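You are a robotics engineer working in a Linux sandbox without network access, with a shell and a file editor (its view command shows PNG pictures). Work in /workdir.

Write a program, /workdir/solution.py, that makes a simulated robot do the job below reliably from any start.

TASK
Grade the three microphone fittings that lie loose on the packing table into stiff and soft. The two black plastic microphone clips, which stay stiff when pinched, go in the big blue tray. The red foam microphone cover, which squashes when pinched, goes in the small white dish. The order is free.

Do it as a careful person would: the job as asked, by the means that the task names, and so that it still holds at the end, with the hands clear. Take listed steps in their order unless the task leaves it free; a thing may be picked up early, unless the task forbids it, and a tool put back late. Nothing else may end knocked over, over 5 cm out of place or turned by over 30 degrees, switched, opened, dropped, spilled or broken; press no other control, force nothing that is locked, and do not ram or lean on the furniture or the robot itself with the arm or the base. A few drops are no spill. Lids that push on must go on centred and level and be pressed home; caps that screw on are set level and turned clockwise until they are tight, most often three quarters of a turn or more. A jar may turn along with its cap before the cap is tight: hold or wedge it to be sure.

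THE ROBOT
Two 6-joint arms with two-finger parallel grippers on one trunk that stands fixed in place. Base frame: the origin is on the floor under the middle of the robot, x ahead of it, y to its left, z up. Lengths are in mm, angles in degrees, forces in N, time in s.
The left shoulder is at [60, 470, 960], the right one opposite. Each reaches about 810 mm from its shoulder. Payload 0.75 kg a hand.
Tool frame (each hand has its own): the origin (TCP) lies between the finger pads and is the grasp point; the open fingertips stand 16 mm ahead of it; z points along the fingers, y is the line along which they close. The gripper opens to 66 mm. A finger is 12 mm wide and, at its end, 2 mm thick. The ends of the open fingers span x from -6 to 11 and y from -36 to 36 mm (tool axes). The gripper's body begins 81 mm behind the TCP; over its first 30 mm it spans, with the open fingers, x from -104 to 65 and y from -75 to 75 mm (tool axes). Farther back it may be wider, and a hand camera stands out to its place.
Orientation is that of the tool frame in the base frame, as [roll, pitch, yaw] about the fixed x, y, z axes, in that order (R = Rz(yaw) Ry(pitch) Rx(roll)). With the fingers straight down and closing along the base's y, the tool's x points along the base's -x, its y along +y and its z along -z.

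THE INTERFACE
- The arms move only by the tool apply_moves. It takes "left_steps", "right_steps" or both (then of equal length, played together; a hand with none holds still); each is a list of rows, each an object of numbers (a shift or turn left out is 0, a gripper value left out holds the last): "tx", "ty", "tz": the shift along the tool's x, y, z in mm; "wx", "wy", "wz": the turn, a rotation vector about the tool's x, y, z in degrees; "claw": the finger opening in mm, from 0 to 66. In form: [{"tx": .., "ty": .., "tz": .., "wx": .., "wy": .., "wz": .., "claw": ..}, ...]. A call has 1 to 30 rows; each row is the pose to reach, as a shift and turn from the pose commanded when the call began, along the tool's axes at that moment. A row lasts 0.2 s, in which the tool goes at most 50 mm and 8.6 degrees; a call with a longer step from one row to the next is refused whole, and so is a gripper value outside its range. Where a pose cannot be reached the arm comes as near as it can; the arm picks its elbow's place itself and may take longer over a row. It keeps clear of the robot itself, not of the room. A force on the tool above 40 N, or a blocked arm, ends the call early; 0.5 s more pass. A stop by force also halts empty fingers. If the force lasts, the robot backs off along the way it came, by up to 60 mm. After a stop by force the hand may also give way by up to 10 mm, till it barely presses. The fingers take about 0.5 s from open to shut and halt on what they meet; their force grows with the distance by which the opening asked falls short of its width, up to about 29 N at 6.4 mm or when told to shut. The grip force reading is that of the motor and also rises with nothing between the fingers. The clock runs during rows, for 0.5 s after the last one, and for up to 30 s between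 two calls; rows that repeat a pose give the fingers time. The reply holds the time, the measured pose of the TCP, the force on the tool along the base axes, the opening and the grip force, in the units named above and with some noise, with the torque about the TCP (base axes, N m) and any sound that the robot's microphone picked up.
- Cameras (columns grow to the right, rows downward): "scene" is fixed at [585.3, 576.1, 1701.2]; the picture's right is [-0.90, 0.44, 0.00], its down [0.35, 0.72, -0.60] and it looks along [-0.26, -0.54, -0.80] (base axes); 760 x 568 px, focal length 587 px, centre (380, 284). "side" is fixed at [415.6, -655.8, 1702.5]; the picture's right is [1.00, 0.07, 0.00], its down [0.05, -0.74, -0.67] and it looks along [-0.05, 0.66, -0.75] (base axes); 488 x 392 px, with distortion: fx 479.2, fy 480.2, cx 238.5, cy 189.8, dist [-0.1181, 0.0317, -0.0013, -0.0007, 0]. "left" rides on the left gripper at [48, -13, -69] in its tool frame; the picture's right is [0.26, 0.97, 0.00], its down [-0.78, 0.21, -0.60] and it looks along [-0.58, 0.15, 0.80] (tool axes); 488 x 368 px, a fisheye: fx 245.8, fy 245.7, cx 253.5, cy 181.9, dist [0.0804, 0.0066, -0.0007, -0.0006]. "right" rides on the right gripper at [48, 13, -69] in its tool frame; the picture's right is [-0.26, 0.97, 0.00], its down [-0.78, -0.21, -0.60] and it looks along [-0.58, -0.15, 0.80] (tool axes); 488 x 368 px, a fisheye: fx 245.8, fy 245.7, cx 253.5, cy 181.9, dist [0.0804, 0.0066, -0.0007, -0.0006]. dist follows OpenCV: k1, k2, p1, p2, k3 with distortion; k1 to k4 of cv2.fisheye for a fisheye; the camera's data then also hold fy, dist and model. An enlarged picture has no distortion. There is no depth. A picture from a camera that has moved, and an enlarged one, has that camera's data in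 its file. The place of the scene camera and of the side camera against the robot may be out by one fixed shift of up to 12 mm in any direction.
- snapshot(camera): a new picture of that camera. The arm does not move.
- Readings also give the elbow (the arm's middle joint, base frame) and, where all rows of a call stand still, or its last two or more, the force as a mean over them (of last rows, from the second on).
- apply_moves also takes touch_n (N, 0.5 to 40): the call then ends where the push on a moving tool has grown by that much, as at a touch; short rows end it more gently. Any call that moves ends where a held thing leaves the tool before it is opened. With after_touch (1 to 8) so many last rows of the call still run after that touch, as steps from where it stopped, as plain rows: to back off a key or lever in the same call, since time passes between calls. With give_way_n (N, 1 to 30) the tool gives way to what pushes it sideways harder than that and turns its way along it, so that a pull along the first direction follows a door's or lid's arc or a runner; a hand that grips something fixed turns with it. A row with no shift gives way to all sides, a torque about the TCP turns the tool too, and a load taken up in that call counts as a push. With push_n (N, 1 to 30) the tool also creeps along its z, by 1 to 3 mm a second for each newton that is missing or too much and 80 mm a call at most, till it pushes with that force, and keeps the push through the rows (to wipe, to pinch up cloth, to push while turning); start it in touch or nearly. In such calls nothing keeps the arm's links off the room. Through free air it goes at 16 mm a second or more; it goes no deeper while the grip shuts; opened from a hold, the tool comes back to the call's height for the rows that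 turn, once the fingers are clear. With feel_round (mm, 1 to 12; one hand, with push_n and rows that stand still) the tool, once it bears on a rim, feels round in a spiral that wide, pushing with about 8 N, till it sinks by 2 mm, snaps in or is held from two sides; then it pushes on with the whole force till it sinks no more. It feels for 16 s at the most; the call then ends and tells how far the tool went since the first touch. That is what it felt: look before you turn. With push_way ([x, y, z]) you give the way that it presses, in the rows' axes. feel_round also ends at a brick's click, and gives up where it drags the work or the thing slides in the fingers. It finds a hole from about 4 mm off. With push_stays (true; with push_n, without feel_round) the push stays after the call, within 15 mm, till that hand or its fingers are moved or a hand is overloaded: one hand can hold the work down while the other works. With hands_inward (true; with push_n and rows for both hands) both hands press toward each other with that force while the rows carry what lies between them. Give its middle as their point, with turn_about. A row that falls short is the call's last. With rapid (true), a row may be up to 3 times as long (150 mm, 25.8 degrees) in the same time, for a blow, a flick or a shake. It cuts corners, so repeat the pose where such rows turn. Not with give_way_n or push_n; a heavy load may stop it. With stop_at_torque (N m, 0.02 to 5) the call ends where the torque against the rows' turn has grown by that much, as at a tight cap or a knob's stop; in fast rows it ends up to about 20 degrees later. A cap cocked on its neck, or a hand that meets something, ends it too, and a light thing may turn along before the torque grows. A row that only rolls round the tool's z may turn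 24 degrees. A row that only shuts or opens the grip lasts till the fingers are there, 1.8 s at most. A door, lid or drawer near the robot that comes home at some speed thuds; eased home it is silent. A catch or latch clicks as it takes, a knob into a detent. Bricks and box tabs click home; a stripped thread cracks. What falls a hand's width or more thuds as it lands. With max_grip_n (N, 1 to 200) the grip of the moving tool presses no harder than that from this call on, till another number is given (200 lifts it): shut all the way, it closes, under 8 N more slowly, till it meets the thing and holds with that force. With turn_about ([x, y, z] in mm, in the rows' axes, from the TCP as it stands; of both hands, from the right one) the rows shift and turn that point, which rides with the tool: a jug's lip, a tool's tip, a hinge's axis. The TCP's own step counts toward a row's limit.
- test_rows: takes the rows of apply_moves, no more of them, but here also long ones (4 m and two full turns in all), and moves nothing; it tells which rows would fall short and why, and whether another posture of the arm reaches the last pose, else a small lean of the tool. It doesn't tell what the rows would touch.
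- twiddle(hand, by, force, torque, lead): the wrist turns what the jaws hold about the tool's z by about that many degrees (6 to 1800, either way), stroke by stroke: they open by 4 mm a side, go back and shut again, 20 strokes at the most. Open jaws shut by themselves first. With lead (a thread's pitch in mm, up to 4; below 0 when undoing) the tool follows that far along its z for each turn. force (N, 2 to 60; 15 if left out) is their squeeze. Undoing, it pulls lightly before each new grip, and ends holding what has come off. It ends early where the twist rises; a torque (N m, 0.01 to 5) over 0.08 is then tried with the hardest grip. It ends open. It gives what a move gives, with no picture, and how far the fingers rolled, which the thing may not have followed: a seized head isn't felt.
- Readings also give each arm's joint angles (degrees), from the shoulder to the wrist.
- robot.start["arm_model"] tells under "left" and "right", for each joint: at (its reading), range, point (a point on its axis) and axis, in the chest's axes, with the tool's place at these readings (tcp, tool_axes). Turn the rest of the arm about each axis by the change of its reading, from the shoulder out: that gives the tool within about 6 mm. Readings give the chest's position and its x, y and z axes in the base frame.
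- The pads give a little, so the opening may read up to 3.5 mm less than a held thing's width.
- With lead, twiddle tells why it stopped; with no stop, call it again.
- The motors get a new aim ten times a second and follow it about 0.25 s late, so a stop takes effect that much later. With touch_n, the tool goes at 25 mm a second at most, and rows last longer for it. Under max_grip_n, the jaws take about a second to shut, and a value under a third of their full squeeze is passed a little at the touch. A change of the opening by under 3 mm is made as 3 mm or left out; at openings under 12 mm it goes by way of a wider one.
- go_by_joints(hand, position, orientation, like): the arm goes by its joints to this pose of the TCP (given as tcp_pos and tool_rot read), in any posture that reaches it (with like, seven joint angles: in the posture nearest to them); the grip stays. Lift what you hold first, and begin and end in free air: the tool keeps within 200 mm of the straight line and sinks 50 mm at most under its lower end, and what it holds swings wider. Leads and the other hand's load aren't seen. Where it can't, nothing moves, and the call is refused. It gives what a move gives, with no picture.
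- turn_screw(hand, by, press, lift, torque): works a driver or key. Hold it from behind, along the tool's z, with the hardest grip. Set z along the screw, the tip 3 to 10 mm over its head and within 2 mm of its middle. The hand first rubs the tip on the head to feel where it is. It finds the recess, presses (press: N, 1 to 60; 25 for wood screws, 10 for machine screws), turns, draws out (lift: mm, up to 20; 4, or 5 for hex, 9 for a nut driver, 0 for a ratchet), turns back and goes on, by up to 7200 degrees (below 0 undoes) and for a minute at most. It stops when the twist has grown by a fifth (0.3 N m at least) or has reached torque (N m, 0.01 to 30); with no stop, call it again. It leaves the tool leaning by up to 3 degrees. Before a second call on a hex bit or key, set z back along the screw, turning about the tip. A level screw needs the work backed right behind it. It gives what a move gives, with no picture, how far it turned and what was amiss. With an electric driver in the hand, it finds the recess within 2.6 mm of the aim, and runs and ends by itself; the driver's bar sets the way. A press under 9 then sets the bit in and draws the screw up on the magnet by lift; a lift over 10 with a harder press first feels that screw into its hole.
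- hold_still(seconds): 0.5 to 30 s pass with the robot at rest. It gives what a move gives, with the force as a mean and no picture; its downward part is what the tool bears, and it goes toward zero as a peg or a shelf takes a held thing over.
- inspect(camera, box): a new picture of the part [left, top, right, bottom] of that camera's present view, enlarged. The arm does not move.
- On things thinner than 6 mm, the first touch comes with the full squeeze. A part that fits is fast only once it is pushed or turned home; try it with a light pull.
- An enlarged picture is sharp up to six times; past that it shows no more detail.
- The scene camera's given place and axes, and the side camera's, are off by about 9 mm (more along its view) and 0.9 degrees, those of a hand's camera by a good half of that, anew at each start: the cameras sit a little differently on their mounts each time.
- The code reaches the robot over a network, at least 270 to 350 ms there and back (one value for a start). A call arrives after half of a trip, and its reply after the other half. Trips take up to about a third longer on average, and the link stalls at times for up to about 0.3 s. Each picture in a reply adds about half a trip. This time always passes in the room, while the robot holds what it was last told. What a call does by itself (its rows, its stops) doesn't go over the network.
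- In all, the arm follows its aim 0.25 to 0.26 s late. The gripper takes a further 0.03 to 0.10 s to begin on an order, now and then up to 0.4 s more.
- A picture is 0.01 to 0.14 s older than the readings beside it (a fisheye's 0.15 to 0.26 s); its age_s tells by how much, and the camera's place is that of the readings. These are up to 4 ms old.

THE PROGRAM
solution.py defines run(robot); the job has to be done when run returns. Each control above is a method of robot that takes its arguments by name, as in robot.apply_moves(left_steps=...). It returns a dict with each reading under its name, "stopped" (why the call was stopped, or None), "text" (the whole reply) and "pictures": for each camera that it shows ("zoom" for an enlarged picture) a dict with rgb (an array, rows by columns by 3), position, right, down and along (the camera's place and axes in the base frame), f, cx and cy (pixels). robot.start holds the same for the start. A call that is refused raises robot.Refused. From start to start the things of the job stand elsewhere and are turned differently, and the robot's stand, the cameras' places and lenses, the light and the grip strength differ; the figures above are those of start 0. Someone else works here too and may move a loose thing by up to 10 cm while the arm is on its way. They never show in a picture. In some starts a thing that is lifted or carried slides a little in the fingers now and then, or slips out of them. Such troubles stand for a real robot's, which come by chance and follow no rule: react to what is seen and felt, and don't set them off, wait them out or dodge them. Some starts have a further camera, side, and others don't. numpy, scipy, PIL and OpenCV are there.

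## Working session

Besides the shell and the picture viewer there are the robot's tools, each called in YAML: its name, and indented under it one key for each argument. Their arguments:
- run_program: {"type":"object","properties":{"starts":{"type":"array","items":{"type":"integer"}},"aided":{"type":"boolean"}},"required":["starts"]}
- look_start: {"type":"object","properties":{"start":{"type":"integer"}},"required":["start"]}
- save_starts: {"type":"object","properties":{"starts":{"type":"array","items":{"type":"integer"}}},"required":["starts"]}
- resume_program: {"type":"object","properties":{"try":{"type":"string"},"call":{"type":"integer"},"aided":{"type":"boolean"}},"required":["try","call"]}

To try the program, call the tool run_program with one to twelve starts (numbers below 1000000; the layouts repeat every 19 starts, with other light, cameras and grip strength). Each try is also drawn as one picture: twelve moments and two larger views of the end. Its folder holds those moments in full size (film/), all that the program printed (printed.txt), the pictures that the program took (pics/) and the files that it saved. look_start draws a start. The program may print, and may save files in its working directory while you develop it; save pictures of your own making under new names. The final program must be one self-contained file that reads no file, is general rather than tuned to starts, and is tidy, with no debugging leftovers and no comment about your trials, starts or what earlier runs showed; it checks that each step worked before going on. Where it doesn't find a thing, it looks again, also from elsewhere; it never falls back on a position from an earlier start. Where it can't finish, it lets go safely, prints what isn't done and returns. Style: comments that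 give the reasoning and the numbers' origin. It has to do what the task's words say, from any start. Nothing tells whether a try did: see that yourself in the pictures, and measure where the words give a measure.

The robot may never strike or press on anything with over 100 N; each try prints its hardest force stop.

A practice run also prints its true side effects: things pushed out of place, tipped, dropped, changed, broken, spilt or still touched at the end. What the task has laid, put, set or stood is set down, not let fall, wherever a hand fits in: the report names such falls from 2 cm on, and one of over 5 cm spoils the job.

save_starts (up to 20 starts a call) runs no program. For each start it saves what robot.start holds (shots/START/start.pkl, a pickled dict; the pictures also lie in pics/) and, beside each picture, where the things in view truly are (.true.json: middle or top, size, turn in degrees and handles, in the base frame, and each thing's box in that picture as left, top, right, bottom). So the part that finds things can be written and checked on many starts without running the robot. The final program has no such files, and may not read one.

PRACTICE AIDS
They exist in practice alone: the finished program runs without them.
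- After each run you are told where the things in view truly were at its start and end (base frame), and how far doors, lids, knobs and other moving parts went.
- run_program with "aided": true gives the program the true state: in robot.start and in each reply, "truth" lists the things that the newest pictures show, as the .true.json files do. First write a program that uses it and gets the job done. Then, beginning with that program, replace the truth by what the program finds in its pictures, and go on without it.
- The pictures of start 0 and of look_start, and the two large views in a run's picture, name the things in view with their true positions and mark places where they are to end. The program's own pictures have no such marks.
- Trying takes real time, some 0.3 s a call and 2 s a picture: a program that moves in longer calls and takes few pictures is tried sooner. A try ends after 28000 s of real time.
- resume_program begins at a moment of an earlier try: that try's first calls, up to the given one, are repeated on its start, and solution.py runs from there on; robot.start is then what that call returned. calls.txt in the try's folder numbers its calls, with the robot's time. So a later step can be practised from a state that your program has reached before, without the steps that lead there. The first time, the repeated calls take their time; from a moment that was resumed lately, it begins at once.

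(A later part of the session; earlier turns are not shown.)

View /tmp/a.png

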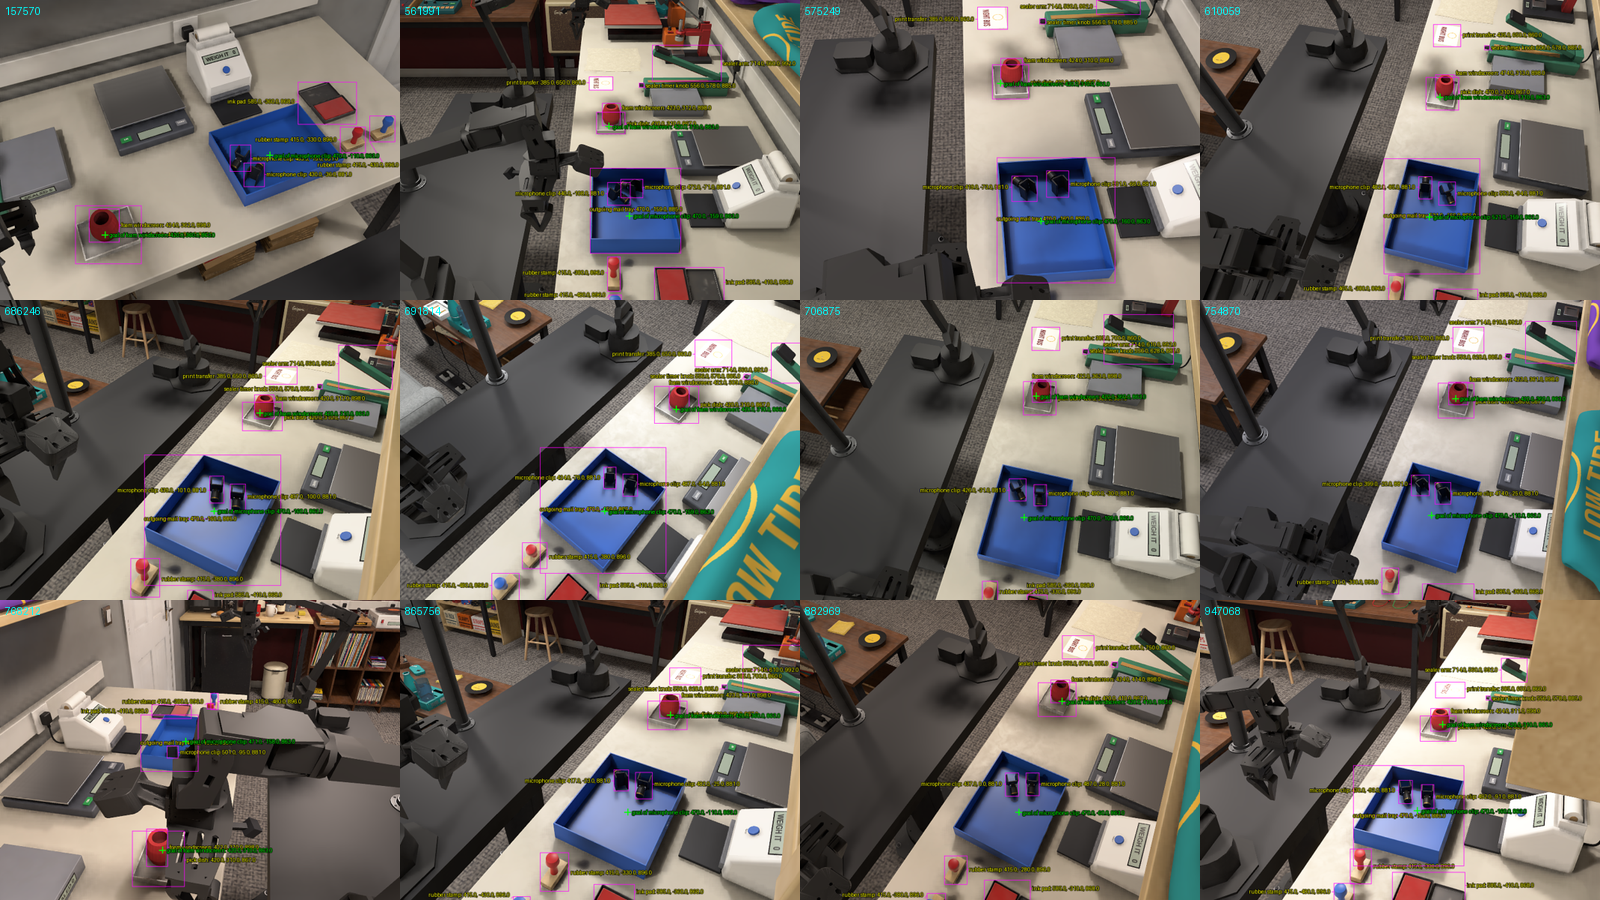

